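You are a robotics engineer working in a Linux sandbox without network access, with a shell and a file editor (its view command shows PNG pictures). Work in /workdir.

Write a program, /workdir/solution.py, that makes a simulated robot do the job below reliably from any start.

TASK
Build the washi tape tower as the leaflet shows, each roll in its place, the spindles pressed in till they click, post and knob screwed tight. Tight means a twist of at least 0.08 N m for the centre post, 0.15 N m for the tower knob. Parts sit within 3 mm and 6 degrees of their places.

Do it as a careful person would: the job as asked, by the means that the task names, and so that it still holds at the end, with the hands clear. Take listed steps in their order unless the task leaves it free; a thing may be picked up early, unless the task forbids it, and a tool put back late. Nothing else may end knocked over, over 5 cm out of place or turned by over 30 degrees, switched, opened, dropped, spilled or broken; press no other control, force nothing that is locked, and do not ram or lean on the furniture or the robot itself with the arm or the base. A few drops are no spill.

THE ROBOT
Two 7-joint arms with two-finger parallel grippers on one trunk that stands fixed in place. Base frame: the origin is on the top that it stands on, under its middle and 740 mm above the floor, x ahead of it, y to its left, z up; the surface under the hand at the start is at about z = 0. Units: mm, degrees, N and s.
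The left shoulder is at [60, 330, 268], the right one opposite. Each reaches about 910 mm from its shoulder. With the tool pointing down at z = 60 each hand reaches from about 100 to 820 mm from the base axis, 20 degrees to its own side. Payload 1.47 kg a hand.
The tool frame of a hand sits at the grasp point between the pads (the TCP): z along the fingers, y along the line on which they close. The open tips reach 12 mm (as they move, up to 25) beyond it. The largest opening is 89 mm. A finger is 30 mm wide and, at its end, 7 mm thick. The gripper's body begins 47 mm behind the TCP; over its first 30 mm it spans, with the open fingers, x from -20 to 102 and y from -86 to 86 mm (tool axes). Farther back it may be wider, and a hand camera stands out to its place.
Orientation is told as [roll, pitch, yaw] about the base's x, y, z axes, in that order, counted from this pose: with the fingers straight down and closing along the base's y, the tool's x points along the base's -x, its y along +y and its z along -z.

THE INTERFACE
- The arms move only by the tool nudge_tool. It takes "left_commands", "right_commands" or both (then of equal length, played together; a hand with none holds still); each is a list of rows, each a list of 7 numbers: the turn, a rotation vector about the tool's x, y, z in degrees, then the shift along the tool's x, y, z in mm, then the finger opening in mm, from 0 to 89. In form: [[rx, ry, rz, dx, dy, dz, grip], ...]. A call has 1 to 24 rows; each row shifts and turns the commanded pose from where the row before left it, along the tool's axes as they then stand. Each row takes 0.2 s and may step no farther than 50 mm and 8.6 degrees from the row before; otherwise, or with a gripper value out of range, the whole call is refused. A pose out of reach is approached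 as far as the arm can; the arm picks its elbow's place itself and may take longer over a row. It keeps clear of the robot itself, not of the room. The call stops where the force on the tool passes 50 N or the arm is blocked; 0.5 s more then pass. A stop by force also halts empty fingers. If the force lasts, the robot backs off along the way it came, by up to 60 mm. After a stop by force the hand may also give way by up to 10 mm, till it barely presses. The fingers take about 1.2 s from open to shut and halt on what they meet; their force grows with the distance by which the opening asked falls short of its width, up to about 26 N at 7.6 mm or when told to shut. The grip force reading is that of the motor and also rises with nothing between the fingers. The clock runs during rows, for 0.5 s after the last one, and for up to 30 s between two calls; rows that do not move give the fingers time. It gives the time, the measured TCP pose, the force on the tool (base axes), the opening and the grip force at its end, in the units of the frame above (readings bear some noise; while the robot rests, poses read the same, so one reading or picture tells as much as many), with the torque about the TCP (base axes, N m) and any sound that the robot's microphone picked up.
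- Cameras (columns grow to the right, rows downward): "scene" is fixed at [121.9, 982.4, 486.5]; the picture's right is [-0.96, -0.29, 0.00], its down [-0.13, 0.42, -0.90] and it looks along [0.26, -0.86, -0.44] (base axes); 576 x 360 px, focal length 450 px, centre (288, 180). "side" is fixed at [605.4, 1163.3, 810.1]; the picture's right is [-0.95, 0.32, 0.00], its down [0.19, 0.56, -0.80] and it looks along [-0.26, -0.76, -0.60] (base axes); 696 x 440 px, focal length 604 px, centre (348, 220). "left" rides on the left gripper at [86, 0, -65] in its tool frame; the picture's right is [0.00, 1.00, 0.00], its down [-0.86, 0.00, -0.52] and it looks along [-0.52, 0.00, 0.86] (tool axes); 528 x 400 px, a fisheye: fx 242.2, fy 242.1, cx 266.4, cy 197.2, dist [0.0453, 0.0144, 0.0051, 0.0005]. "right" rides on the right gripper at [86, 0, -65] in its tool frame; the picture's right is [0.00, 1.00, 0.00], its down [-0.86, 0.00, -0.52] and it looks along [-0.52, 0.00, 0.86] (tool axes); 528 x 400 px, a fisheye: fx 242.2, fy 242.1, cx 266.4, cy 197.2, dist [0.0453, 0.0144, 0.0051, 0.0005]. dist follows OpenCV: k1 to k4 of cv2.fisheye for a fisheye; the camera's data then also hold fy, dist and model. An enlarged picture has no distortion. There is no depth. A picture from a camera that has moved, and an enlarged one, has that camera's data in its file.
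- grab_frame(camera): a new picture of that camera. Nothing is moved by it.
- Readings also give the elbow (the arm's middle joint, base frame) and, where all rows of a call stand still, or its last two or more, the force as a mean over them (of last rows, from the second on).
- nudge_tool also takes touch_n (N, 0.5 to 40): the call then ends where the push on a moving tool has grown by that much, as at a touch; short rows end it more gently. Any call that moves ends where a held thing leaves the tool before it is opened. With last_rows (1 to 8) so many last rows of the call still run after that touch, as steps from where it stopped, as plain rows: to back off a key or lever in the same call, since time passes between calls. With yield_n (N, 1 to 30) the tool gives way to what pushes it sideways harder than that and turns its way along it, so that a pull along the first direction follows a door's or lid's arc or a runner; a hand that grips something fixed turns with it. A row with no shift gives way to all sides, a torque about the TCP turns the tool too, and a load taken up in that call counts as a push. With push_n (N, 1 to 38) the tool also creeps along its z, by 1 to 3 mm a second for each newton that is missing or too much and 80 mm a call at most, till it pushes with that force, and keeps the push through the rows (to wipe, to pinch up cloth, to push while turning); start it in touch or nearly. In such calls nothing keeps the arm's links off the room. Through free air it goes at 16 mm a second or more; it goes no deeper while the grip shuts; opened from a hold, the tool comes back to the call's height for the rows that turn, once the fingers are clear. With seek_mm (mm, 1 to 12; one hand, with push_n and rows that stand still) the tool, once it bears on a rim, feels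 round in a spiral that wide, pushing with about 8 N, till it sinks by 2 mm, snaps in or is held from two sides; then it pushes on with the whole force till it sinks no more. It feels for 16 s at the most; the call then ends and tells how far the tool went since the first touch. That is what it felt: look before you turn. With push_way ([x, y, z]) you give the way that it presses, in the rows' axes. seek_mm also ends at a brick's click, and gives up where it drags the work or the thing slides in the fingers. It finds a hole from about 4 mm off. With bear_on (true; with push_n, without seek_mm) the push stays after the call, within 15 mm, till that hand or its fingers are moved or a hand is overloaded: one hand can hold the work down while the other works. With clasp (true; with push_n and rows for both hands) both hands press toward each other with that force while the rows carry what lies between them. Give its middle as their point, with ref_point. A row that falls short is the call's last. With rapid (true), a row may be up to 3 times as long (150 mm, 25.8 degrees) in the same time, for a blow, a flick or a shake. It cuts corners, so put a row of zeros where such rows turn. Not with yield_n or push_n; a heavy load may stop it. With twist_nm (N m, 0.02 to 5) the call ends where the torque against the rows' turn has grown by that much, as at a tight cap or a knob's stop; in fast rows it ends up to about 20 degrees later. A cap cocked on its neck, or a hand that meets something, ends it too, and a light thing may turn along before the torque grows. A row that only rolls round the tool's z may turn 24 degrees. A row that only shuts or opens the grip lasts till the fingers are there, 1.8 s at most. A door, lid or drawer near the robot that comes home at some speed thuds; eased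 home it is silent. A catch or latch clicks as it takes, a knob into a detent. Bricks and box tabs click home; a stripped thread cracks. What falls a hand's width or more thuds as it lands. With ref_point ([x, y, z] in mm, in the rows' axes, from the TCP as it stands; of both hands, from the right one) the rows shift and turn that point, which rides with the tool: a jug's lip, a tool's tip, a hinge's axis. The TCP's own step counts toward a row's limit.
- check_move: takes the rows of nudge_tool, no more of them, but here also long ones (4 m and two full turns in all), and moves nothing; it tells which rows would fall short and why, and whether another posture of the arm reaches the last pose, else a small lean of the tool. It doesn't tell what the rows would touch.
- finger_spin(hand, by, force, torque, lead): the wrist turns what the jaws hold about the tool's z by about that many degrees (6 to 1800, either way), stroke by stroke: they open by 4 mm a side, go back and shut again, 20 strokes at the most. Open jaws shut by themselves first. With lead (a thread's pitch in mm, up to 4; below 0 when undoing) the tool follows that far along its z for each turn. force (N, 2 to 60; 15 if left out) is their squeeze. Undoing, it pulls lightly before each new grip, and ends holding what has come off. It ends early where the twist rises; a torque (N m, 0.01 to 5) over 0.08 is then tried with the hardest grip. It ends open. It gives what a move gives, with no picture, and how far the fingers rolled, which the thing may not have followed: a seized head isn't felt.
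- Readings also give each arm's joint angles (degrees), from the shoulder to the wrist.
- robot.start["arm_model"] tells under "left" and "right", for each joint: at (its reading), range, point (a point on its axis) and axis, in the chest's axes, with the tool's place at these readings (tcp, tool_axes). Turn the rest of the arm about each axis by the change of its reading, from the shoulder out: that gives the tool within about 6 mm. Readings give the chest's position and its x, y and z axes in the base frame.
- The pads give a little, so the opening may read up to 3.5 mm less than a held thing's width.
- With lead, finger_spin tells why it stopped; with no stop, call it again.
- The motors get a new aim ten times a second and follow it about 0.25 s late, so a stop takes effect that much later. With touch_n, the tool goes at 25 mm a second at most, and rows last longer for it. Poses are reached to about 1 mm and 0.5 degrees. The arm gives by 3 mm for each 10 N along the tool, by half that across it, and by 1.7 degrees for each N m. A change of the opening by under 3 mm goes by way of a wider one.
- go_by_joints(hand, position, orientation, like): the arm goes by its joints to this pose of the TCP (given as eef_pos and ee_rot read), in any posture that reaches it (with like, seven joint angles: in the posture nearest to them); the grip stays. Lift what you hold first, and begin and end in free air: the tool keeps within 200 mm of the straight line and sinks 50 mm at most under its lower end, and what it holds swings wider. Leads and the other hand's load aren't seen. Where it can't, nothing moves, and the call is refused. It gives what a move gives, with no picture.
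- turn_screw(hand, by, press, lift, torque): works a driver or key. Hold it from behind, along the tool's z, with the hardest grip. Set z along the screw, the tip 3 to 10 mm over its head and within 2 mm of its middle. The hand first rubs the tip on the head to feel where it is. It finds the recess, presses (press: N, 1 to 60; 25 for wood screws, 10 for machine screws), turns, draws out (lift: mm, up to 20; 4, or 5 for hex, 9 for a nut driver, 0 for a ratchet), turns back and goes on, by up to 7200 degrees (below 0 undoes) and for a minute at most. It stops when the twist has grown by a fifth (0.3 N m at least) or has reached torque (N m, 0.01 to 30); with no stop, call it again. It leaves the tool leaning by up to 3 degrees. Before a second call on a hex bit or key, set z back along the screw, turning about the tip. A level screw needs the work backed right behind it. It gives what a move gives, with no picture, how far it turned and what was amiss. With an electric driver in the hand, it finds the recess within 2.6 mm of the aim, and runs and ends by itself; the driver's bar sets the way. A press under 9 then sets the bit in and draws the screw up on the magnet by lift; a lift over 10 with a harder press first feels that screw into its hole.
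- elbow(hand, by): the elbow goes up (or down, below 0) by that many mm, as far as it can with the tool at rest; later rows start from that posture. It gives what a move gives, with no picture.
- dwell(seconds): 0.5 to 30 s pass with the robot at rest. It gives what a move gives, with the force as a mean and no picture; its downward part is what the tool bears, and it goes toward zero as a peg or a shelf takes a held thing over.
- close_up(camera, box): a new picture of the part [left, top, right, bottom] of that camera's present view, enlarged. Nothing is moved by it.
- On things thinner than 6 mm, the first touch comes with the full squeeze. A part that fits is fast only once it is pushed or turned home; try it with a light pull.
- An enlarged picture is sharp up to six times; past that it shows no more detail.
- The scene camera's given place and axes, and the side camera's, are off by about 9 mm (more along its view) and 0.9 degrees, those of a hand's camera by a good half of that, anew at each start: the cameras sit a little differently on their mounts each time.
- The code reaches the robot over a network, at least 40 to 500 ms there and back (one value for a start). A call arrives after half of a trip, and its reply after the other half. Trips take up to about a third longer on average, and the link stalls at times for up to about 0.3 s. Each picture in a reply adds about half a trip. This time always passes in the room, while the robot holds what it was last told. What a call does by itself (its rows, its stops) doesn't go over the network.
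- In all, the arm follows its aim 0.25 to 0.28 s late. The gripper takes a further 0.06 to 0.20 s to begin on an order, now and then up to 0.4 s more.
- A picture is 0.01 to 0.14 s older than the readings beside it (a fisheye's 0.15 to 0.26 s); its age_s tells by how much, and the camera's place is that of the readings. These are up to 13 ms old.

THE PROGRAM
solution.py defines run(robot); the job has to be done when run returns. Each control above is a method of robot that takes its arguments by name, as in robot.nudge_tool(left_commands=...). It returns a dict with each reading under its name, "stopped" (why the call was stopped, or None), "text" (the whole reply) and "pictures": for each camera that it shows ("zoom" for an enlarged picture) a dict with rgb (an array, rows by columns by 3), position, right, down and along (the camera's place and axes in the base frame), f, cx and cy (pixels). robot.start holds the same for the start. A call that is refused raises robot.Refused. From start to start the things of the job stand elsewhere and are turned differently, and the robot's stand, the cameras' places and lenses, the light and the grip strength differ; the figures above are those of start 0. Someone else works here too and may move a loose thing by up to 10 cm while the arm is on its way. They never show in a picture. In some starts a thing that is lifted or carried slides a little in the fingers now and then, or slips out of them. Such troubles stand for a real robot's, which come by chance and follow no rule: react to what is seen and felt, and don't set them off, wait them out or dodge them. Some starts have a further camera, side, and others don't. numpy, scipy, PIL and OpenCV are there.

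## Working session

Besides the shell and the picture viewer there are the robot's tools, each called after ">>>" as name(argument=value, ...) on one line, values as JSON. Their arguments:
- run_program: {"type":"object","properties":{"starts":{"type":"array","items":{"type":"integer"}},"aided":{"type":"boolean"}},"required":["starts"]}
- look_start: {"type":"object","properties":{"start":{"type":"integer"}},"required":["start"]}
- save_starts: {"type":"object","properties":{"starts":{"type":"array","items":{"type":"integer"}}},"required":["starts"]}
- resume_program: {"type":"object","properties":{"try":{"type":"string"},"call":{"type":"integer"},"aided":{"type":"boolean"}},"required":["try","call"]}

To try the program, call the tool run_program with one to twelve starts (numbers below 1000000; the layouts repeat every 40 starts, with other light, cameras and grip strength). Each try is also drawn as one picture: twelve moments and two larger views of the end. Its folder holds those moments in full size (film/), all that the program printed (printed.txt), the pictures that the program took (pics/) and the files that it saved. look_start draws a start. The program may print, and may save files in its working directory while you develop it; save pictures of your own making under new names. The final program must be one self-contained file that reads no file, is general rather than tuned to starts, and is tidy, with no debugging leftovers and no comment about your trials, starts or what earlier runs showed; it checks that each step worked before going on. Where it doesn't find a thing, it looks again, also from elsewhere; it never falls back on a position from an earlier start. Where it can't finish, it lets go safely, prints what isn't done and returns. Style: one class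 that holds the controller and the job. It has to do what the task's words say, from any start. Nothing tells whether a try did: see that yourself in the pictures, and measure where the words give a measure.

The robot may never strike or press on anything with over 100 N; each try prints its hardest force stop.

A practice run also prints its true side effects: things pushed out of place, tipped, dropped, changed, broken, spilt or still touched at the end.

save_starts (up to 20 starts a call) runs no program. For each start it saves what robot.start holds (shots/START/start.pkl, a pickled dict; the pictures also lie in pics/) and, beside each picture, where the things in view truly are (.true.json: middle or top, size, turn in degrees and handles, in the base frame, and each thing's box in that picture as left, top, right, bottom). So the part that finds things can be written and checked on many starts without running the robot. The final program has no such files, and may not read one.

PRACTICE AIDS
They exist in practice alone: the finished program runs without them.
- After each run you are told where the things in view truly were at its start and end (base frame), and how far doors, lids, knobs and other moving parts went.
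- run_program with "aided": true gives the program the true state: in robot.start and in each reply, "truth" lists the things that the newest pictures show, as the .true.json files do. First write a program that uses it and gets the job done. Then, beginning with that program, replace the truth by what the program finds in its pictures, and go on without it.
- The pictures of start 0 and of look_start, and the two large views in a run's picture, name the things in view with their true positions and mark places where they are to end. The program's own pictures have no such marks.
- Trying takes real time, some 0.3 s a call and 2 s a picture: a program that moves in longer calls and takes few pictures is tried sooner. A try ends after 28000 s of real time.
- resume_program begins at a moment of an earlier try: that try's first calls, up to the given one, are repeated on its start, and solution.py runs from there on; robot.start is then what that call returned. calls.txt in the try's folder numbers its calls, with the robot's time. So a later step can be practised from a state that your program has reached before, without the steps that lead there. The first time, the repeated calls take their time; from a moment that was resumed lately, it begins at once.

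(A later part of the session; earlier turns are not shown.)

```bash
cd /workdir && ls && cat parts/10_head.py && cat parts/20_motion.py && cat exp_survey.py
```

```text
cal0.py
cal_start0.pkl
exp_survey.py
kin.py
lib0.py
meas.py
meas2.py
meas3.py
meas4.py
parts
pics
runs
shots
show.py
solution.py
start0
v
"""Builds the washi tape tower of the leaflet.

The hand cameras are calibrated on the coloured rings of the base. Every part is then found
by matching its outline to the pictures, measured again in the fingers, and set in by touch.
Lengths are in mm and angles in degrees, in the robot's base frame unless told otherwise.
"""
from types import SimpleNamespace

import cv2
import numpy as np
from scipy.optimize import least_squares, linear_sum_assignment
from scipy.spatial.transform import Rotation

UP = np.array([0.0, 0.0, 1.0])
TOOL_DOWN = np.diag([-1.0, 1.0, -1.0])
CAMERA_AT = np.array([86.0, 0.0, -65.0])
CAMERA_AXES = np.array([[0.0, 1.0, 0.0], [-0.856, 0.0, -0.517], [-0.517, 0.0, 0.856]]).T
OPEN = 89.0


class Trouble(Exception):
    """A step did not work out as planned."""


class TowerBuilder:
    """The controller of the two arms and the job that they do."""

    def __init__(self, robot):
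        self.robot = robot
        self.state = robot.start
        self.arms = {}
        for hand, side in (("left", 1), ("right", -1)):
            model = robot.start["arm_model"][hand]
            self.arms[hand] = SimpleNamespace(
                model=model, side=side, shoulder=np.array([*model["point"][0][:2], 0.0]),
                aim=self.pose(hand), grip=OPEN, lens=None, mount=np.zeros(6), calibrated=False)
        self.chest = np.array(robot.start["chest position"], float)
        self.heard = ""
        self.boards = [(520.0, -1000.0, 1500.0)]

    # ------------------------------------------------------------------ geometry

    @staticmethod
    def turn(vector):
        """The rotation matrix of a rotation vector."""
        return cv2.Rodrigues(np.radians(np.asarray(vector, float)))[0]

    @staticmethod
    def turn_vector(matrix):
        return Rotation.from_matrix(matrix).as_rotvec(degrees=True)

    @staticmethod
    def ray(angle):
        """Level unit vectors for headings."""
        angle = np.radians(angle)
        return np.stack([np.cos(angle), np.sin(angle), np.zeros_like(angle)], -1)

    @staticmethod
    def heading(vector):
        return np.degrees(np.arctan2(vector[1], vector[0]))

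    @staticmethod
    def wrap(angle):
        return (angle + 180.0) % 360.0 - 180.0

    @staticmethod
    def flat(vector):
        """The level length of vectors."""
        return np.linalg.norm(np.asarray(vector)[..., :2], axis=-1)

    @staticmethod
    def at_height(point, z):
        return np.array([point[0], point[1], z], float)

    def tool(self, heading, lean=0.0):
        """Tool axes with the camera's side towards heading; the wrist leans over to that side."""
        return self.turn(UP * (heading + 180.0)) @ TOOL_DOWN @ self.turn([0.0, -lean, 0.0])

    # ------------------------------------------------------------------ arm model

    def forward(self, hand, joints):
        """The tool's pose and the joints' axes and points at these joint angles."""
        model = self.arms[hand].model
        rot, shift, axes, points = np.eye(3), self.chest, [], []
        for axis, point, angle in zip(model["axis"], model["point"], joints - model["at"]):
            axes.append(rot @ axis)
            points.append(rot @ point + shift)
            step = self.turn(np.array(axis) * angle)
            shift, rot = shift + rot @ (point - step @ point), rot @ step
        return (rot @ model["tcp"] + shift, rot @ np.array(model["tool_axes"]).T,
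                np.array(axes), np.array(points))

    def posture(self, hand, pos, rot):
        """Joint angles with the elbow upright for a tool pose, or None if it is out of reach."""
        arm = self.arms[hand]
        low, high = np.array(arm.model["range"]).T + np.array([[4.0], [-4.0]])
        azimuth, roll, _ = self.wrist_angles(hand, pos, rot)
        joints = np.array([-arm.side * azimuth, 0.0, 0.0, 130.0, 0.0, 50.0, -arm.side * roll])
        for _ in range(25):
            now, now_rot, axes, points = self.forward(hand, joints)
            error = np.r_[pos - now, 3.5 * self.turn_vector(rot @ now_rot.T)]
            if np.linalg.norm(error) < 1.0:
                return joints
            jacobian = np.vstack([np.cross(axes, now - points).T, 200.0 * axes.T])
            jacobian[:, 2] = 0.0
            step = jacobian.T @ np.linalg.solve(jacobian @ jacobian.T + 50.0 * np.eye(6), error)
            joints = np.clip(joints + np.clip(np.degrees(step), -25.0, 25.0), low, high)
        return None

    def wrist_angles(self, hand, pos, rot):
        """The arm's azimuth, and the tool's roll and swing from the vertical relative to it."""
        azimuth = self.heading(pos - 150.0 * rot[:, 2] - self.arms[hand].shoulder)
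        swing = np.cross(-UP, rot[:, 2])
        angle = np.degrees(np.arctan2(np.linalg.norm(swing), -rot[2, 2]))
        swing *= angle / max(np.linalg.norm(swing), 1e-9)
        roll = self.wrap(self.heading(self.turn(-swing) @ rot[:, 0]) - azimuth)
        return azimuth, roll, swing

    # ------------------------------------------------------------------ motion

    def pose(self, hand):
        rot = Rotation.from_euler("xyz", self.state[hand + "_ee_rot"], degrees=True).as_matrix()
        return np.array(self.state[hand + "_eef_pos"], float), rot @ TOOL_DOWN

    def force(self, hand):
        return np.array(self.state.get(hand + "_mean force", self.state[hand + "_force"]), float)

    def gap(self, hand):
        return self.state[hand + "_finger_gap"]

    def note(self, reply):
        self.state = reply
        self.heard += str(reply.get("heard", ""))
        return reply["stopped"]

    def follow(self, hand, poses, step=40.0, spin=20.0, rest=1, **guard):
        """Leads the tool through poses in straight rows. Returns why it stopped early, or None."""
        arm = self.arms[hand]
        rows, ends = [], []
        pos, rot = arm.aim
        for next_pos, next_rot in poses:
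            turn = self.turn_vector(rot.T @ next_rot)
            rolls = np.linalg.norm(turn[:2]) < 1e-3 and np.linalg.norm(next_pos - pos) < 1e-3
            count = max(np.linalg.norm(next_pos - pos) / step,
                        np.linalg.norm(turn) / (spin if rolls else min(spin, 8.4)), 1e-6)
            count = int(np.ceil(count - 1e-9))
            shift = (next_pos - pos) / count
            for _ in range(count):
                rows.append([*(turn / count), *(rot.T @ shift), arm.grip])
                pos, rot = pos + shift, rot @ self.turn(turn / count)
                ends.append((pos, rot))
        rows += [[0.0] * 6 + [arm.grip]] * rest
        ends += [(pos, rot)] * rest
        for first in range(0, len(rows), 24):
            batch = [[float(value) for value in row] for row in rows[first:first + 24]]
            stopped = self.note(self.robot.nudge_tool(**{hand + "_commands": batch}, **guard))
            if stopped:
                now, now_rot = self.pose(hand)
                arm.aim = (now, arm.aim[1] if np.allclose(arm.aim[1], rot) else now_rot)
                return stopped
            arm.aim = ends[first + len(batch) - 1]
        return None

    def shift(self, hand, by, **options):
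        pos, rot = self.arms[hand].aim
        return self.follow(hand, [(pos + by, rot)], **options)

    def arrive(self, hand, poses, **options):
        """Follows poses through free air and makes sure that the tool ends at the last one."""
        pos, rot = poses[-1]
        for _ in range(4):
            stopped = self.follow(hand, poses, **options)
            if stopped:
                raise Trouble(f"the {hand} arm was stopped: {stopped}")
            now, now_rot = self.pose(hand)
            miss, skew = np.linalg.norm(now - pos), np.linalg.norm(self.turn_vector(now_rot.T @ rot))
            if miss < 2.0 and skew < 0.7:
                return
            self.arms[hand].aim, poses = (now, now_rot), [(pos, rot)]
            if miss > 25.0 or skew > 15.0:
                break
        raise Trouble(f"the {hand} arm does not reach {pos.round()}")

    def set_grip(self, hand, opening):
        self.arms[hand].grip = float(opening)
        self.follow(hand, [], rest=2)

    def jump(self, hand, pos, rot):
        """Goes by the joints into the posture with the elbow upright."""
        like = self.posture(hand, pos, rot)
        angles = Rotation.from_matrix(rot @ TOOL_DOWN).as_euler("xyz", degrees=True)
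        options = {} if like is None else {"like": like.tolist()}
        try:
            stopped = self.note(self.robot.go_by_joints(
                hand=hand, position=pos.tolist(), orientation=angles.tolist(), **options))
        except self.robot.Refused:
            return False
        self.arms[hand].aim = self.pose(hand) if stopped else (pos, rot)
        return not stopped

    def route(self, hand, start, goal):
        """Poses from start to goal that keep away from the shoulder and within the wrist's range."""
        shoulder = self.arms[hand].shoulder
        (_, roll0, swing0), (_, roll1, swing1) = (self.wrist_angles(hand, *end) for end in (start, goal))
        radii = [self.flat(end[0] - shoulder) for end in (start, goal)]
        azimuths = [self.heading(end[0] - shoulder) for end in (start, goal)]
        turns = abs(roll1 - roll0) + abs(azimuths[1] - azimuths[0]) + np.linalg.norm(swing1 - swing0)
        count = int(max(np.linalg.norm(goal[0] - start[0]) / 36.0, turns / 7.5)) + 1
        poses = []
        for share in np.arange(1, count) / count:
            pos = start[0] + share * (goal[0] - start[0])
            azimuth = azimuths[0] + share * (azimuths[1] - azimuths[0])
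            line = np.interp(share, [0, 1], radii)
            least = min(300.0, line + 400.0 * share * (1 - share))
            across = goal[0] - start[0]
            span = np.cross(self.ray(azimuth), across)[2]
            if abs(azimuths[1] - azimuths[0]) > 5.0:
                line = np.cross(start[0] - shoulder, across)[2] / span
            pos = self.at_height(shoulder + max(line, least) * self.ray(azimuth), pos[2])
            swing = self.turn(swing0 + share * (swing1 - swing0))
            azimuth = self.heading(pos + 150.0 * swing @ UP - shoulder)
            poses.append((pos, swing @ self.tool(azimuth + roll0 + share * (roll1 - roll0))))
        return poses + [goal]

    def travel(self, hand, pos, rot, height=190.0):
        """Rises, crosses the table in front of the leaflets and comes down at a pose."""
        front = min(board[0] for board in self.boards) - 20.0
        ends = []
        for end_pos, end_rot in (self.arms[hand].aim, (pos, rot)):
            high = self.at_height(end_pos, max(end_pos[2], height))
            ends.append([(high, end_rot), (high - [max(high[0] - front, 0.0), 0.0, 0.0], end_rot)])
        poses = ends[0] + self.route(hand, ends[0][1], ends[1][1]) + [ends[1][0], (pos, rot)]
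        self.arrive(hand, poses)

    def park(self, hand):
        arm = self.arms[hand]
        azimuth = 50.0 * arm.side
        return arm.shoulder + 320.0 * self.ray(azimuth) + 330.0 * UP, self.tool(azimuth)

import pickle
sys_path=None
def proj(pic,P):
    P=np.atleast_2d(P).astype(float)-np.array(pic['position'])
    x,y,z=P@np.array(pic['right']),P@np.array(pic['down']),P@np.array(pic['along'])
    r=np.hypot(x,y)+1e-9; th=np.arctan2(r,z); k=pic['dist']
    d=th*(1+k[0]*th**2+k[1]*th**4+k[2]*th**6+k[3]*th**8)
    return np.stack([pic['cx']+pic['f']*d*x/r,pic['cy']+pic['fy']*d*y/r],1)
def run(robot):
    b=TowerBuilder(robot); saved=[]
    C=np.array([t['centre'] for t in robot.start['truth'] if 'base' in t['name']][0]); C[2]=15
    for h in('right','left'):
        p,R=b.pose(h); b.arrive(h,[(b.at_height(p,330),R)])
    print(b.jump('right',*b.park('right')), b.jump('left',np.array([380,330,330.]),b.tool(-90)), b.state['left_joint angles'], b.state['right_joint angles'])
    h='left'; sh=b.arms[h].shoulder
    def keep(r,key,tag):
        pic=dict(r['pictures'][key]); pic.update(tag=tag,tcp=b.pose(h)); saved.append(pic); return pic
    az=b.heading(C-sh)
    for roll,z,lean in((-135,200,0),(-45,260,-25),(45,190,0),(135,280,0)):
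        R=b.tool(az+roll,lean); p=b.at_height(C+b.ray(az+roll)*30,z); r=b.flat(p-sh)
        if r<260: p+=b.ray(b.heading(p-sh))*(260-r)
        b.travel(h,p,R); pic=keep(robot.grab_frame(camera=h),h,'calfish')
        uv=proj(pic,C+80*b.ray(np.arange(0,360,30.))); lo=np.maximum(uv.min(0),0); hi=np.minimum(uv.max(0),[527,399])
        keep(robot.close_up(camera=h,box=[int(v) for v in (*lo,*hi)]),'zoom','cal')
    for head,ys in((90,(-130,150,430)),(-90,(250,-20,-290))):
        for dy in ys:
            p=np.array([340,max(C[1]+dy-86*np.sign(head),-230),300.])
            b.travel(h,p,b.tool(head)); keep(robot.grab_frame(camera=h),h,'survey'); 
    print(b.state['left_joint angles'],b.state['time'])
    pickle.dump(saved,open('pics.pkl','wb'))
```

```bash
cd /workdir && cat cal0.py && cat show.py && cat lib0.py && ls runs shots/0 shots/0/pics && cat shots/0/pics/*side.true.json | head -80
```

```text
import pickle,numpy as np,cv2
from lib0 import *
from scipy.optimize import least_squares
pics=pickle.load(open('runs/005_start0/pics.pkl','rb'))
def corr(pic,c):
    A=np.array([pic['right'],pic['down'],pic['along']]).T
    q=dict(pic); q['position']=np.array(pic['position'])+A@c[:3]
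    A=A@Rot.from_rotvec(c[3:6],degrees=True).as_matrix()
    q['right'],q['down'],q['along']=A.T
    if len(c)>6:
        q['f']=pic['f']*(1+c[6]/100)
        if 'fy' in q: q['fy']=pic['fy']*(1+c[6]/100)
    return q
def backproj(pic,uv,z):
    d=np.outer((uv[:,0]-pic['cx'])/pic['f'],pic['right'])+np.outer((uv[:,1]-pic['cy'])/pic['f'],pic['down'])+pic['along']
    return pic['position']+d*((z-pic['position'][2])/d[:,2])[:,None]
def edges(pic,P,N,w):
    im=cv2.GaussianBlur(pic['rgb'].astype(np.float32),(0,0),0.8)
    t=np.linspace(-w,w,61)
    uv=np.stack([project(pic,P+N*k) for k in t],1).astype(np.float32)
    pr=cv2.remap(im,uv[...,0],uv[...,1],cv2.INTER_LINEAR,borderValue=(np.nan,)*3)
    g=np.linalg.norm(pr[:,2:]-pr[:,:-2],axis=2); ok=~np.isnan(g).any(1); g=np.nan_to_num(g)
    i=g.argmax(1); ok&=(i>2)&(i<56)
    out=[]
    for k in np.where(ok)[0]:
        gg=np.maximum(g[k]-0.5*g[k,i[k]],0); 
        lo=i[k]
        while lo>0 and gg[lo-1]>0: lo-=1
        hi=i[k]
        while hi<58 and gg[hi+1]>0: hi+=1
        tt=(gg[lo:hi+1]*t[1+lo:2+hi]).sum()/gg[lo:hi+1].sum()
        out.append(project(pic,P[k]+N[k]*tt)[0])
    return np.array(out)
if __name__=='__main__':
  res={}
  for h in('right','left'):
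    Z=[p for p in pics if p['hand']==h and p['tag']=='base' and 'model' not in p]
    obs=[]
    for n,p in enumerate(Z):
        im=cv2.GaussianBlur(p['rgb'],(0,0),1.5).astype(float)+1
        r,g,b=im[...,0],im[...,1],im[...,2]
        cs=[]
        for m in ((r/g>2.0),(g/r>1.2)):
            k,lab,st,ce=cv2.connectedComponentsWithStats(m.astype(np.uint8)); j=1+st[1:,4].argmax()
            v,u=np.where(lab==j); Q=backproj(p,np.stack([u,v],1),15); cs.append((Q.min(0)+Q.max(0))/2)
        mid=(cs[0]+cs[1])/2; d=cs[0]-cs[1]; nn=np.array([d[1],-d[0],0])*np.sqrt(3)/2
        cs.append(mid+nn); print(np.round(np.mean(cs,0),1),np.linalg.norm(d).round(1),np.round(Q.max(0)-Q.min(0),1))
        a=np.linspace(0,2*np.pi,60,endpoint=False); N=np.stack([np.cos(a),np.sin(a),0*a],1)
        for k,c in enumerate(cs):
            for j,rr in enumerate((24.5,16)):
                obs.append((n,k,j,edges(p,c+N*rr,N,2.0)))
    def f(x,usef):
        out=[]
        c=x[:7] if usef else x[:6]
        Q=[corr(p,c) for p in Z]
        for n,k,j,uv in obs:
            P=backproj(Q[n],uv,x[9]); a=np.radians(x[10]+120*k)
            out.append(np.linalg.norm(P[:,:2]-x[7:9]-x[11]*np.array([np.cos(a),np.sin(a)]),axis=1)-x[12+j])
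        return np.concatenate(out+[[x[6]*0.001]])
    for usef in(0,1):
        r=least_squares(f,[0,0,0,0,0,0,0,368,117,15,125,45,24.5,16],args=(usef,),loss='soft_l1',f_scale=0.1)
        print(h,np.round(r.x,2),np.median(abs(r.fun)),np.std(r.fun))
        if not usef: res[h]=r.x[:6]
    for n,p in enumerate(Z):
        q=corr(p,r.x[:7]); 
        def g(y):
            return np.concatenate([np.linalg.norm(backproj(q,uv,r.x[9])[:,:2]-y[:2]-r.x[11]*np.array([np.cos(np.radians(y[2]+120*k)),np.sin(np.radians(y[2]+120*k))]),axis=1)-r.x[12+j] for m,k,j,uv in obs if m==n])
        print(np.round(least_squares(g,r.x[[7,8,10]],loss='soft_l1',f_scale=0.1).x,2))
  pickle.dump(res,open('cal_start0.pkl','wb'))
import sys, cv2, numpy as np
def montage(files, out, cols=2, scale=1.0):
    ims=[cv2.imread(f) if isinstance(f,str) else f for f in files]
    ims=[cv2.resize(i,None,fx=scale,fy=scale,interpolation=cv2.INTER_CUBIC if scale>1 else cv2.INTER_AREA) for i in ims]
    h=max(i.shape[0] for i in ims); w=max(i.shape[1] for i in ims)
    rows=(len(ims)+cols-1)//cols
    M=np.zeros((rows*h,cols*w,3),np.uint8)
    for k,i in enumerate(ims):
        M[k//cols*h:k//cols*h+i.shape[0],k%cols*w:k%cols*w+i.shape[1]]=i
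    cv2.imwrite(out,M)
if __name__=='__main__':
    montage(sys.argv[4:],sys.argv[1],int(sys.argv[2]),float(sys.argv[3]))
import numpy as np, cv2, time, pickle
from scipy.spatial.transform import Rotation as Rot
R0=np.diag([-1.,1.,-1.])
def rmat(rpy): return Rot.from_euler('xyz',rpy,degrees=True).as_matrix()@R0
def rpy_of(R): return Rot.from_matrix(R@R0.T).as_euler('xyz',degrees=True)
def project(pic,P):
    P=np.atleast_2d(P).astype(float)-np.array(pic['position'])
    x,y,z=P@np.array(pic['right']),P@np.array(pic['down']),P@np.array(pic['along'])
    if pic.get('model')=='fisheye':
        r=np.hypot(x,y)+1e-9; th=np.arctan2(r,z); k=pic['dist']
        d=th*(1+k[0]*th**2+k[1]*th**4+k[2]*th**6+k[3]*th**8)
        return np.stack([pic['cx']+pic['f']*d*x/r,pic['cy']+pic['fy']*d*y/r],1)
    return np.stack([pic['cx']+pic['f']*x/z,pic['cy']+pic['f']*y/z],1)
class B:
    def __init__(s,robot):
        s.r=robot; s.last=robot.start; s.grip={h:89 for h in('left','right')}
        s.cmd={h:s.pose(h) for h in('left','right')}; s.saved=[]
    def note(s,r,tag=''):
        s.last=r
        print(tag,'|',[l for l in r['text'].split('\n') if not any(k in l.split(':')[0] for k in('joint','elbow','chest','ee_rot','eef_pos','_force','moment','gap'))],r['stopped'])
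        return r
    def pose(s,h): return np.array(s.last[h+'_eef_pos'],float),rmat(s.last[h+'_ee_rot'])
    def sync(s,h): s.cmd[h]=s.pose(h)
    def st(s,h):
        r=s.last; print('   ',h,r[h+'_eef_pos'],r[h+'_ee_rot'],'F',r[h+'_force'],'M',r[h+'_moment'],'gap',r[h+'_finger_gap'],r[h+'_grasp_force'],'J',r[h+'_joint angles'])
    def rows(s,h,p,R,step=40,grip=None,n=None):
        p0,Ra=s.cmd[h]
        if grip is not None: s.grip[h]=grip
        rv=Rot.from_matrix(Ra.T@R).as_rotvec(degrees=True)
        if n is None: n=max(1,int(np.ceil(max(np.linalg.norm(p-p0)/step,np.linalg.norm(rv)/8.4))))
        out=[];Rc=Ra
        for i in range(n):
            out.append([*map(float,rv/n),*map(float,Rc.T@(p-p0)/n),s.grip[h]])
            Rc=Rc@Rot.from_rotvec(rv/n,degrees=True).as_matrix()
        return out
    def move(s,h,p,rpy=None,step=40,grip=None,n=None,tag='',still=1,**k):
        p=np.array(p,float); R=s.cmd[h][1] if rpy is None else rmat(rpy)
        rows=s.rows(h,p,R,step,grip,n)
        rows+=[[0,0,0,0,0,0,s.grip[h]]]*still
        s.cmd[h]=(p,R)
        for i in range(0,len(rows),24):
            s.note(s.r.nudge_tool(**{h+'_commands':rows[i:i+24]},**k),f'move {tag} {np.round(p,1)} {rpy}')
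            if s.last['stopped']: s.sync(h); break
        s.st(h); return s.last
    def joints(s,h,p,rpy,like=None):
        k={} if like is None else {'like':like}
        try: s.note(s.r.go_by_joints(hand=h,position=list(map(float,p)),orientation=list(map(float,rpy)),**k),f'joints {p} {rpy}')
        except s.r.Refused as e: print('refused',e); return
        s.cmd[h]=(np.array(p,float),rmat(rpy)); s.st(h)
    def keep(s,r,key,h,tag):
        pic=dict(r['pictures'][key]); pic['hand']=h; pic['tag']=tag; pic['tcp']=s.last[h+'_eef_pos'];pic['rot']=s.last[h+'_ee_rot']; s.saved.append(pic); return pic
    def grab(s,h,tag=''):
        s.fish=s.keep(s.r.grab_frame(camera=h),h,h,tag); return s.fish
    def zoom(s,h,P,half,tag=''):
        pic=dict(s.r.start['pictures'][h]) if h in s.r.start.get('pictures',{}) else dict(f=242.2,fy=242.1,cx=266.4,cy=197.2,dist=[0.0453, 0.0144, 0.0051, 0.0005],model='fisheye')
        p,R=s.pose(h)
        pic.update(position=p+R@[86,0,-65],right=R@[0,1,0],down=R@[-0.856,0,-0.517],along=R@[-0.517,0,0.856])
        u,v=project(pic,P)[0]
        return s.keep(s.r.close_up(camera=h,box=[int(max(0,u-half)),int(max(0,v-half)),int(min(527,u+half)),int(min(399,v+half))]),'zoom',h,tag)
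    def dump(s): pickle.dump(s.saved,open('pics.pkl','wb'))
    def check(s,h,p,rpy):
        rows=s.rows(h,np.array(p,float),rmat(rpy),n=1)
        r=s.r.check_move(**{h+'_commands':rows}); print('check',h,p,rpy,{k:v for k,v in r.items() if k not in('pictures',)})
class X(B):
    def N(s,h,rows,tag=None,**k):
        r=s.last=s.r.nudge_tool(**{h+'_commands':rows},**k)
        if tag: s.line(h,tag)
        return r
    def line(s,h,tag):
        r=s.last; ex=[l for l in r['text'].split('\n') if not any(k in l.split(':')[0] for k in('time','joint','elbow','chest','ee_rot','eef_pos','force','moment','gap'))]
        print(tag,r[h+'_eef_pos'],r[h+'_ee_rot'],'F',r.get(h+'_mean force',r[h+'_force']),'M',r[h+'_moment'],'g',r[h+'_finger_gap'],[e[:90] for e in ex] or '')
    def Z(s,h,n=1): return [[0,0,0,0,0,0,s.grip[h]]]*n
    def shift(s,h,d,n=1,still=3,tag=None,**k):
        R=s.pose(h)[1]
        return s.N(h,[[0,0,0,*map(float,R.T@np.array(d,float)/n),s.grip[h]]]*n+s.Z(h,still),tag,**k)
    def go(s,h,p,rpy=None,step=30,tag=None,grip=None,**k):
        s.sync(h); p=np.array(p,float); R=s.cmd[h][1] if rpy is None else rmat(rpy)
        rows=s.rows(h,p,R,step,grip)+s.Z(h,1)
        for i in range(0,len(rows),24):
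            s.N(h,rows[i:i+24],None,**k)
            if s.last['stopped']: break
        if tag: s.line(h,tag)
    def fine(s,h,p,rpy,tag=None):
        s.go(h,p,rpy)
        for i in range(3):
            if np.linalg.norm(s.pose(h)[0]-p)<0.35: break
            s.go(h,p,rpy)
            if tag: s.line(h,tag)
    def press(s,h,f,tag=None,it=4):
        for i in range(it):
            F=np.array(s.last.get(h+'_mean force',s.last[h+'_force']))
            s.shift(h,[F[0]*.12,F[1]*.12,np.clip((F[2]-f)*.35,-3,5)],still=4,tag=tag)
    def torque(s,h,n=6):
        m=[]
        for i in range(n): s.last=s.r.dwell(seconds=0.5); m.append(s.last[h+'_moment'][2])
        return round(float(np.mean(m)),3)
    def truth(s,*names):
        T=s.r.grab_frame(camera='side')['truth']
        return [(t['centre'],t['yaw'],t['tilt']) for t in T if any(n in t['name'] for n in names)]
runs:
003_start0
004_start0
005_start0
006_start0
007_start0
008_start0
009_start0
010_start0
011_start0

shots/0:
pics
start.pkl

shots/0/pics:
000_left.json
000_left.png
000_left.true.json
000_right.json
000_right.png
000_right.true.json
000_scene.json
000_scene.png
000_scene.true.json
000_side.json
000_side.png
000_side.true.json
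{"time_s": 0.0, "things": [{"name": "tape tower base", "centre": [368.0, 117.0, 13.0], "size": [148.0, 148.0, 25.0], "yaw": -85.0, "tilt": 0, "foot_top_z": [0.0, 25.0], "box": [270, 197, 338, 242]}, {"name": "three-armed plate", "centre": [178.0, -109.0, 5.0], "size": [119.0, 103.0, 9.0], "yaw": -83.0, "tilt": 0, "foot_top_z": [0.0, 9.0], "box": [332, 153, 378, 166]}, {"name": "maple washi roll", "centre": [236.0, 106.0, 8.0], "size": [42.0, 42.0, 15.0], "yaw": -20.0, "tilt": 0, "foot_top_z": [0.0, 15.0], "box": [349, 197, 368, 213]}, {"name": "striped washi roll", "centre": [197.0, 172.0, 8.0], "size": [42.0, 42.0, 15.0], "yaw": -91.0, "tilt": 0, "foot_top_z": [0.0, 15.0], "box": [375, 209, 394, 226]}, {"name": "daisy washi roll", "centre": [376.0, 431.0, 8.0], "size": [42.0, 42.0, 15.0], "yaw": 7.0, "tilt": 0, "foot_top_z": [0.0, 15.0], "box": [333, 306, 356, 328]}, {"name": "spotted washi roll", "centre": [502.0, 482.0, 8.0], "size": [42.0, 42.0, 15.0], "yaw": -114.0, "tilt": 0, "foot_top_z": [0.0, 15.0], "box": [271, 343, 297, 368]}, {"name": "fern washi roll", "centre": [300.0, 246.0, 8.0], "size": [42.0, 42.0, 15.0], "yaw": 179.0, "tilt": 0, "foot_top_z": [0.0, 15.0], "box": [342, 238, 362, 257]}, {"name": "striped washi roll", "centre": [493.0, 197.0, 8.0], "size": [42.0, 42.0, 15.0], "yaw": 85.0, "tilt": 0, "foot_top_z": [0.0, 15.0], "box": [245, 243, 266, 262]}, {"name": "starry washi roll", "centre": [191.0, 263.0, 8.0], "size": [42.0, 42.0, 15.0], "yaw": -119.0, "tilt": 0, "foot_top_z": [0.0, 15.0], "box": [393, 233, 414, 251]}, {"name": "spotted washi roll", "centre": [180.0, 381.0, 8.0], "size": [42.0, 42.0, 15.0], "yaw": 82.0, "tilt": 0, "foot_top_z": [0.0, 15.0], "box": [420, 266, 442, 286]}, {"name": "maple washi roll", "centre": [100.0, 455.0, 15.0], "size":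 [42.0, 42.0, 30.0], "yaw": -4.0, "tilt": 0, "foot_top_z": [0.0, 30.0], "box": [475, 276, 499, 302]}, {"name": "fern washi roll", "centre": [302.0, 339.0, 8.0], "size": [42.0, 42.0, 15.0], "yaw": 175.0, "tilt": 0, "foot_top_z": [0.0, 15.0], "box": [355, 266, 376, 286]}, {"name": "starry washi roll", "centre": [379.0, 298.0, 8.0], "size": [42.0, 42.0, 15.0], "yaw": -84.0, "tilt": 0, "foot_top_z": [0.0, 15.0], "box": [312, 262, 333, 281]}, {"name": "centre post", "centre": [493.0, -18.0, 46.0], "size": [16.0, 16.0, 84.0], "yaw": -97.0, "tilt": 0, "foot_top_z": [4.0, 88.0], "box": [231, 167, 241, 196]}, {"name": "tape spindle", "centre": [328.0, -130.0, 41.0], "size": [26.0, 26.0, 83.0], "yaw": 93.0, "tilt": 0, "foot_top_z": [0.0, 83.0], "box": [288, 134, 300, 166]}, {"name": "tape spindle", "centre": [438.0, -246.0, 41.0], "size": [26.0, 26.0, 83.0], "yaw": -15.0, "tilt": 0, "foot_top_z": [0.0, 83.0], "box": [235, 120, 247, 151]}]}
```

View /workdir/start0/pics/000_side.png

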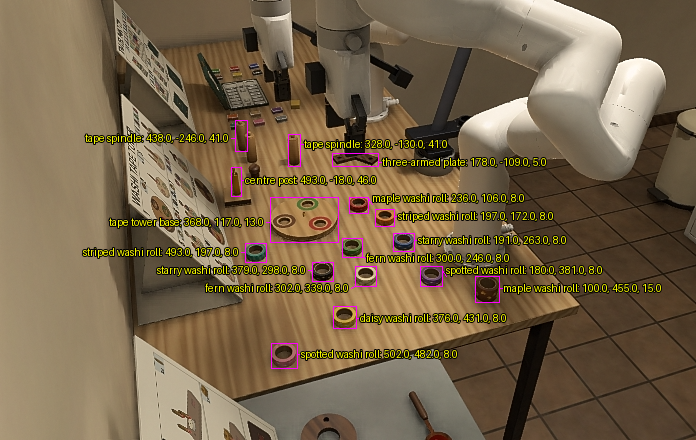

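```bash
cd /workdir && python3 - <<'E'
import pickle,numpy as np,json,glob
s=pickle.load(open('shots/0/start.pkl','rb'))
print(s.keys())
for h in('left','right'):
    m=s['arm_model'][h]
    for k,v in m.items(): print(h,k,np.round(v,2).tolist())
print({k:(v if k!='rgb' else v.shape) for k,v in s['pictures']['left'].items()})
for n in range(28):
    T={}
    for f in glob.glob(f'shots/{n}/pics/*.true.json'):
        for t in json.load(open(f))['things']: T[(t['name'],tuple(t['centre']))]=t
    s=pickle.load(open(f'shots/{n}/start.pkl','rb'))
    base=[t for t in T.values() if 'base' in t['name']]
    print(n,len(T),base[0]['centre'][:2] if base else None,'L',s['left_eef_pos'],'R',s['right_eef_pos'],list(s['pictures']),np.round(s['chest position'],0))
E
```

```text
dict_keys(['stopped', 'text', 'time', 'left_eef_pos', 'left_ee_rot', 'left_force', 'left_moment', 'left_finger_gap', 'left_grasp_force', 'left_joint angles', 'left_elbow', 'right_eef_pos', 'right_ee_rot', 'right_force', 'right_moment', 'right_finger_gap', 'right_grasp_force', 'right_joint angles', 'right_elbow', 'chest position', 'chest axes', 'pictures', 'arm_model'])
left at [72.38, -62.77, -40.63, 125.48, -37.12, 106.51, -141.15]
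left range [[-175.0, 175.0], [-116.0, 118.0], [-175.0, 175.0], [-3.0, 181.0], [-175.0, 175.0], [-95.0, 178.0], [-175.0, 175.0]]
left point [[60.0, 330.0, 0.0], [60.0, 330.0, 0.0], [-18.9, 578.3, 134.1], [19.2, 571.3, 169.5], [290.8, 413.0, 326.0], [290.8, 413.0, 326.0], [350.0, 365.3, 229.0]]
left axis [[0.0, 0.0, -1.0], [0.95, 0.3, 0.0], [0.27, -0.85, -0.46], [0.63, 0.51, -0.58], [-0.75, 0.6, -0.28], [0.63, 0.78, -0.0], [0.0, 0.0, 1.0]]Traceback (most recent call last):
  File "<stdin>", line 6, in <module>
    return _wrapfunc(a, 'round', decimals=decimals, out=out)
    return _wrapit(obj, method, *args, **kwds)
    result = getattr(arr, method)(*args, **kwds)
numpy._core._exceptions._UFuncOutputCastingError: Cannot cast ufunc 'multiply' output from dtype('float64') to dtype('bool') with casting rule 'same_kind'
```

```bash
cd /workdir && python3 - <<'E'
import pickle,numpy as np,json,glob
s=pickle.load(open('shots/0/start.pkl','rb'))
for h in('left','right'):
    m=s['arm_model'][h]
    for k,v in m.items(): print(h,k,v)
print({k:(v if k!='rgb' else v.shape) for k,v in s['pictures']['left'].items()})
for n in range(28):
    T={}
    for f in glob.glob(f'shots/{n}/pics/*.true.json'):
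        for t in json.load(open(f))['things']: T[(t['name'],tuple(t['centre']))]=t
    s=pickle.load(open(f'shots/{n}/start.pkl','rb'))
    base=[t for t in T.values() if 'base' in t['name']]
    print(n,len(T),base[0]['centre'][:2] if base else None,'L',s['left_eef_pos'],'R',s['right_eef_pos'],len(s['pictures']),np.round(s['chest position'],0), np.round(s['arm_model']['left']['point'][0]))
E
```

```text
left at [72.38, -62.77, -40.63, 125.48, -37.12, 106.51, -141.15]
left range [[-175.0, 175.0], [-116.0, 118.0], [-175.0, 175.0], [-3.0, 181.0], [-175.0, 175.0], [-95.0, 178.0], [-175.0, 175.0]]
left point [[60.0, 330.0, 0.0], [60.0, 330.0, 0.0], [-18.9, 578.3, 134.1], [19.2, 571.3, 169.5], [290.8, 413.0, 326.0], [290.8, 413.0, 326.0], [350.0, 365.3, 229.0]]
left axis [[0.0, 0.0, -1.0], [0.9531, 0.3027, 0.0], [0.2692, -0.8475, -0.4575], [0.6331, 0.5137, -0.579], [-0.7472, 0.6009, -0.284], [0.6268, 0.7792, -0.0004], [0.0004, 0.0001, 1.0]]
left slides [False, False, False, False, False, False, False]
left tcp [349.9, 365.3, 79.2]
left tool_axes [[-1.0, -0.0007, 0.0004], [-0.0007, 1.0, -0.0001], [-0.0004, -0.0001, -1.0]]
right at [45.1, 3.72, 3.69, 101.13, -0.25, 75.15, -131.17]
right range [[-175.0, 175.0], [-116.0, 118.0], [-175.0, 175.0], [-3.0, 181.0], [-175.0, 175.0], [-95.0, 178.0], [-175.0, 175.0]]
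right point [[60.0, -330.0, 0.0], [60.0, -330.0, 0.0], [73.4, -316.5, 292.4], [107.9, -277.1, 289.0], [339.1, -13.1, 276.2], [339.1, -13.1, 276.2], [389.1, 44.1, 179.2]]
right axis [[0.0, 0.0, 1.0], [-0.7084, 0.7058, 0.0], [0.0458, 0.0459, 0.9979], [-0.7522, 0.6589, 0.0042], [0.6361, 0.7279, -0.2562], [-0.753, 0.658, 0.0], [0.0001, 0.0, -1.0]]
right slides [False, False, False, False, False, False, False]
right tcp [389.1, 44.1, 29.4]
right tool_axes [[-1.0, -0.0004, -0.0001], [-0.0004, 1.0, 0.0], [0.0001, 0.0, -1.0]]
{'position': array([262.9, 365.6, 412.3]), 'right': array([-1.6e-03,  1.0e+00, -6.0e-04]), 'down': array([0.8561, 0.0017, 0.5166]), 'along': array([ 5.166e-01,  3.000e-04, -8.561e-01]), 'f': 242.2, 'cx': 266.4, 'cy': 197.2, 'fy': 242.1, 'dist': array([0.0453, 0.0144, 0.0051, 0.0005]), 'model': 'fisheye', 'age_s': 0.186, 'rgb': (400, 528, 3)}
0 16 [368.0, 117.0] L [349.7, 365.4, 347.2] R [389.1, 44.4, 297.6] 4 [  0.  -0. 268.] [ 60. 330.   0.]
1 16 [230.0, 383.0] L [68.0, 730.5, 254.0] R [460.0, 49.6, 243.6] 4 [ -0.  -0. 268.] [ 60. 330.   0.]
2 16 [425.0, 412.0] L [68.1, 730.6, 309.8] R [389.6, 40.7, 331.4] 4 [  0.  -0. 268.] [ 60. 330.   0.]
3 16 [386.0, 15.0] L [374.9, 271.4, 313.0] R [383.4, -78.4, 314.0] 4 [ -0.  -0. 268.] [ 60. 330.   0.]
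4 16 [408.0, 86.0] L [432.0, 473.3, 302.4] R [462.7, -8.9, 321.6] 4 [  0.   0. 268.] [ 60. 330.   0.]
5 16 [377.0, 236.0] L [437.5, 468.3, 266.8] R [462.8, 4.0, 312.8] 4 [ -0.  -0. 268.] [ 60. 330.   0.]
6 16 [284.0, -8.0] L [400.3, 232.5, 290.7] R [378.5, -100.1, 310.5] 4 [ -0.  -0. 268.] [ 60. 330.   0.]
7 16 [405.0, 22.0] L [382.7, 372.4, 306.1] R [462.6, -8.6, 247.6] 4 [  0.  -0. 268.] [ 60. 330.   0.]
8 16 [295.0, -43.0] L [368.7, 131.6, 303.9] R [415.2, -204.5, 276.3] 4 [  0.  -0. 268.] [ 60. 330.   0.]
9 16 [408.0, 333.0] L [68.5, 730.3, 348.0] R [460.8, 43.1, 252.9] 4 [  0.  -0. 268.] [ 60. 330.   0.]
10 16 [408.0, 294.0] L [385.0, 495.6, 319.9] R [383.6, 77.9, 317.7] 4 [ -0.  -0. 268.] [ 60. 330.   0.]
11 16 [429.0, 50.0] L [454.9, 485.3, 264.9] R [462.3, 19.2, 339.0] 4 [  0.   0. 268.] [ 60. 330.   0.]
12 16 [403.0, 285.0] L [438.3, 467.3, 274.9] R [385.4, 69.5, 312.9] 4 [ -0.  -0. 268.] [ 60. 330.   0.]
13 16 [366.0, -54.0] L [391.6, 246.3, 307.7] R [381.4, -89.0, 337.7] 4 [ -0.   0. 268.] [ 60. 330.   0.]
14 16 [315.0, -52.0] L [386.8, 309.6, 294.2] R [549.3, -330.0, 216.1] 4 [  0.   0. 268.] [ 60. 330.   0.]
15 16 [386.0, 15.0] L [376.8, 268.9, 336.9] R [461.6, -35.2, 252.9] 4 [  0.  -0. 268.] [ 60. 330.   0.]
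16 16 [456.0, 41.0] L [439.6, 478.5, 279.4] R [461.6, 33.0, 259.2] 4 [  0.  -0. 268.] [ 60. 330.   0.]
17 16 [401.0, 1.0] L [405.7, 222.7, 296.0] R [378.6, -100.3, 344.7] 4 [ -0.  -0. 268.] [ 60. 330.   0.]
18 16 [336.0, 165.0] L [386.3, 511.4, 343.5] R [521.5, 19.7, 261.2] 4 [ -0.  -0. 268.] [ 60. 330.   0.]
19 16 [388.0, -42.0] L [439.0, 466.5, 278.9] R [462.7, 14.3, 251.8] 4 [ -0.   0. 268.] [ 60. 330.   0.]
20 16 [374.0, 104.0] L [384.5, 319.0, 303.6] R [462.1, -23.8, 245.6] 4 [ -0.  -0. 268.] [ 60. 330.   0.]
21 16 [335.0, 22.0] L [419.8, 323.5, 282.8] R [458.2, -65.5, 257.9] 4 [ -0.  -0. 268.] [ 60. 330.   0.]
22 16 [409.0, 13.0] L [462.1, 421.5, 333.2] R [462.4, -17.8, 268.0] 4 [  0.   0. 268.] [ 60. 330.   0.]
23 16 [390.0, -39.0] L [441.3, 305.8, 241.3] R [386.9, -59.6, 297.2] 4 [  0.  -0. 268.] [ 60. 330.   0.]
24 16 [423.0, 1.0] L [391.7, 246.2, 281.8] R [373.7, -117.2, 323.0] 4 [  0.   0. 268.] [ 60. 330.   0.]
25 16 [387.0, 82.0] L [392.9, 373.2, 277.1] R [390.5, -30.6, 314.2] 4 [ -0.  -0. 268.] [ 60. 330.   0.]
26 16 [291.0, 35.0] L [424.4, 345.2, 252.4] R [460.0, -51.4, 270.4] 4 [  0.   0. 268.] [ 60. 330.   0.]
27 16 [333.0, 21.0] L [406.9, 496.4, 265.2] R [389.8, -39.1, 338.6] 4 [ -0.  -0. 268.] [ 60. 330.   0.]
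```

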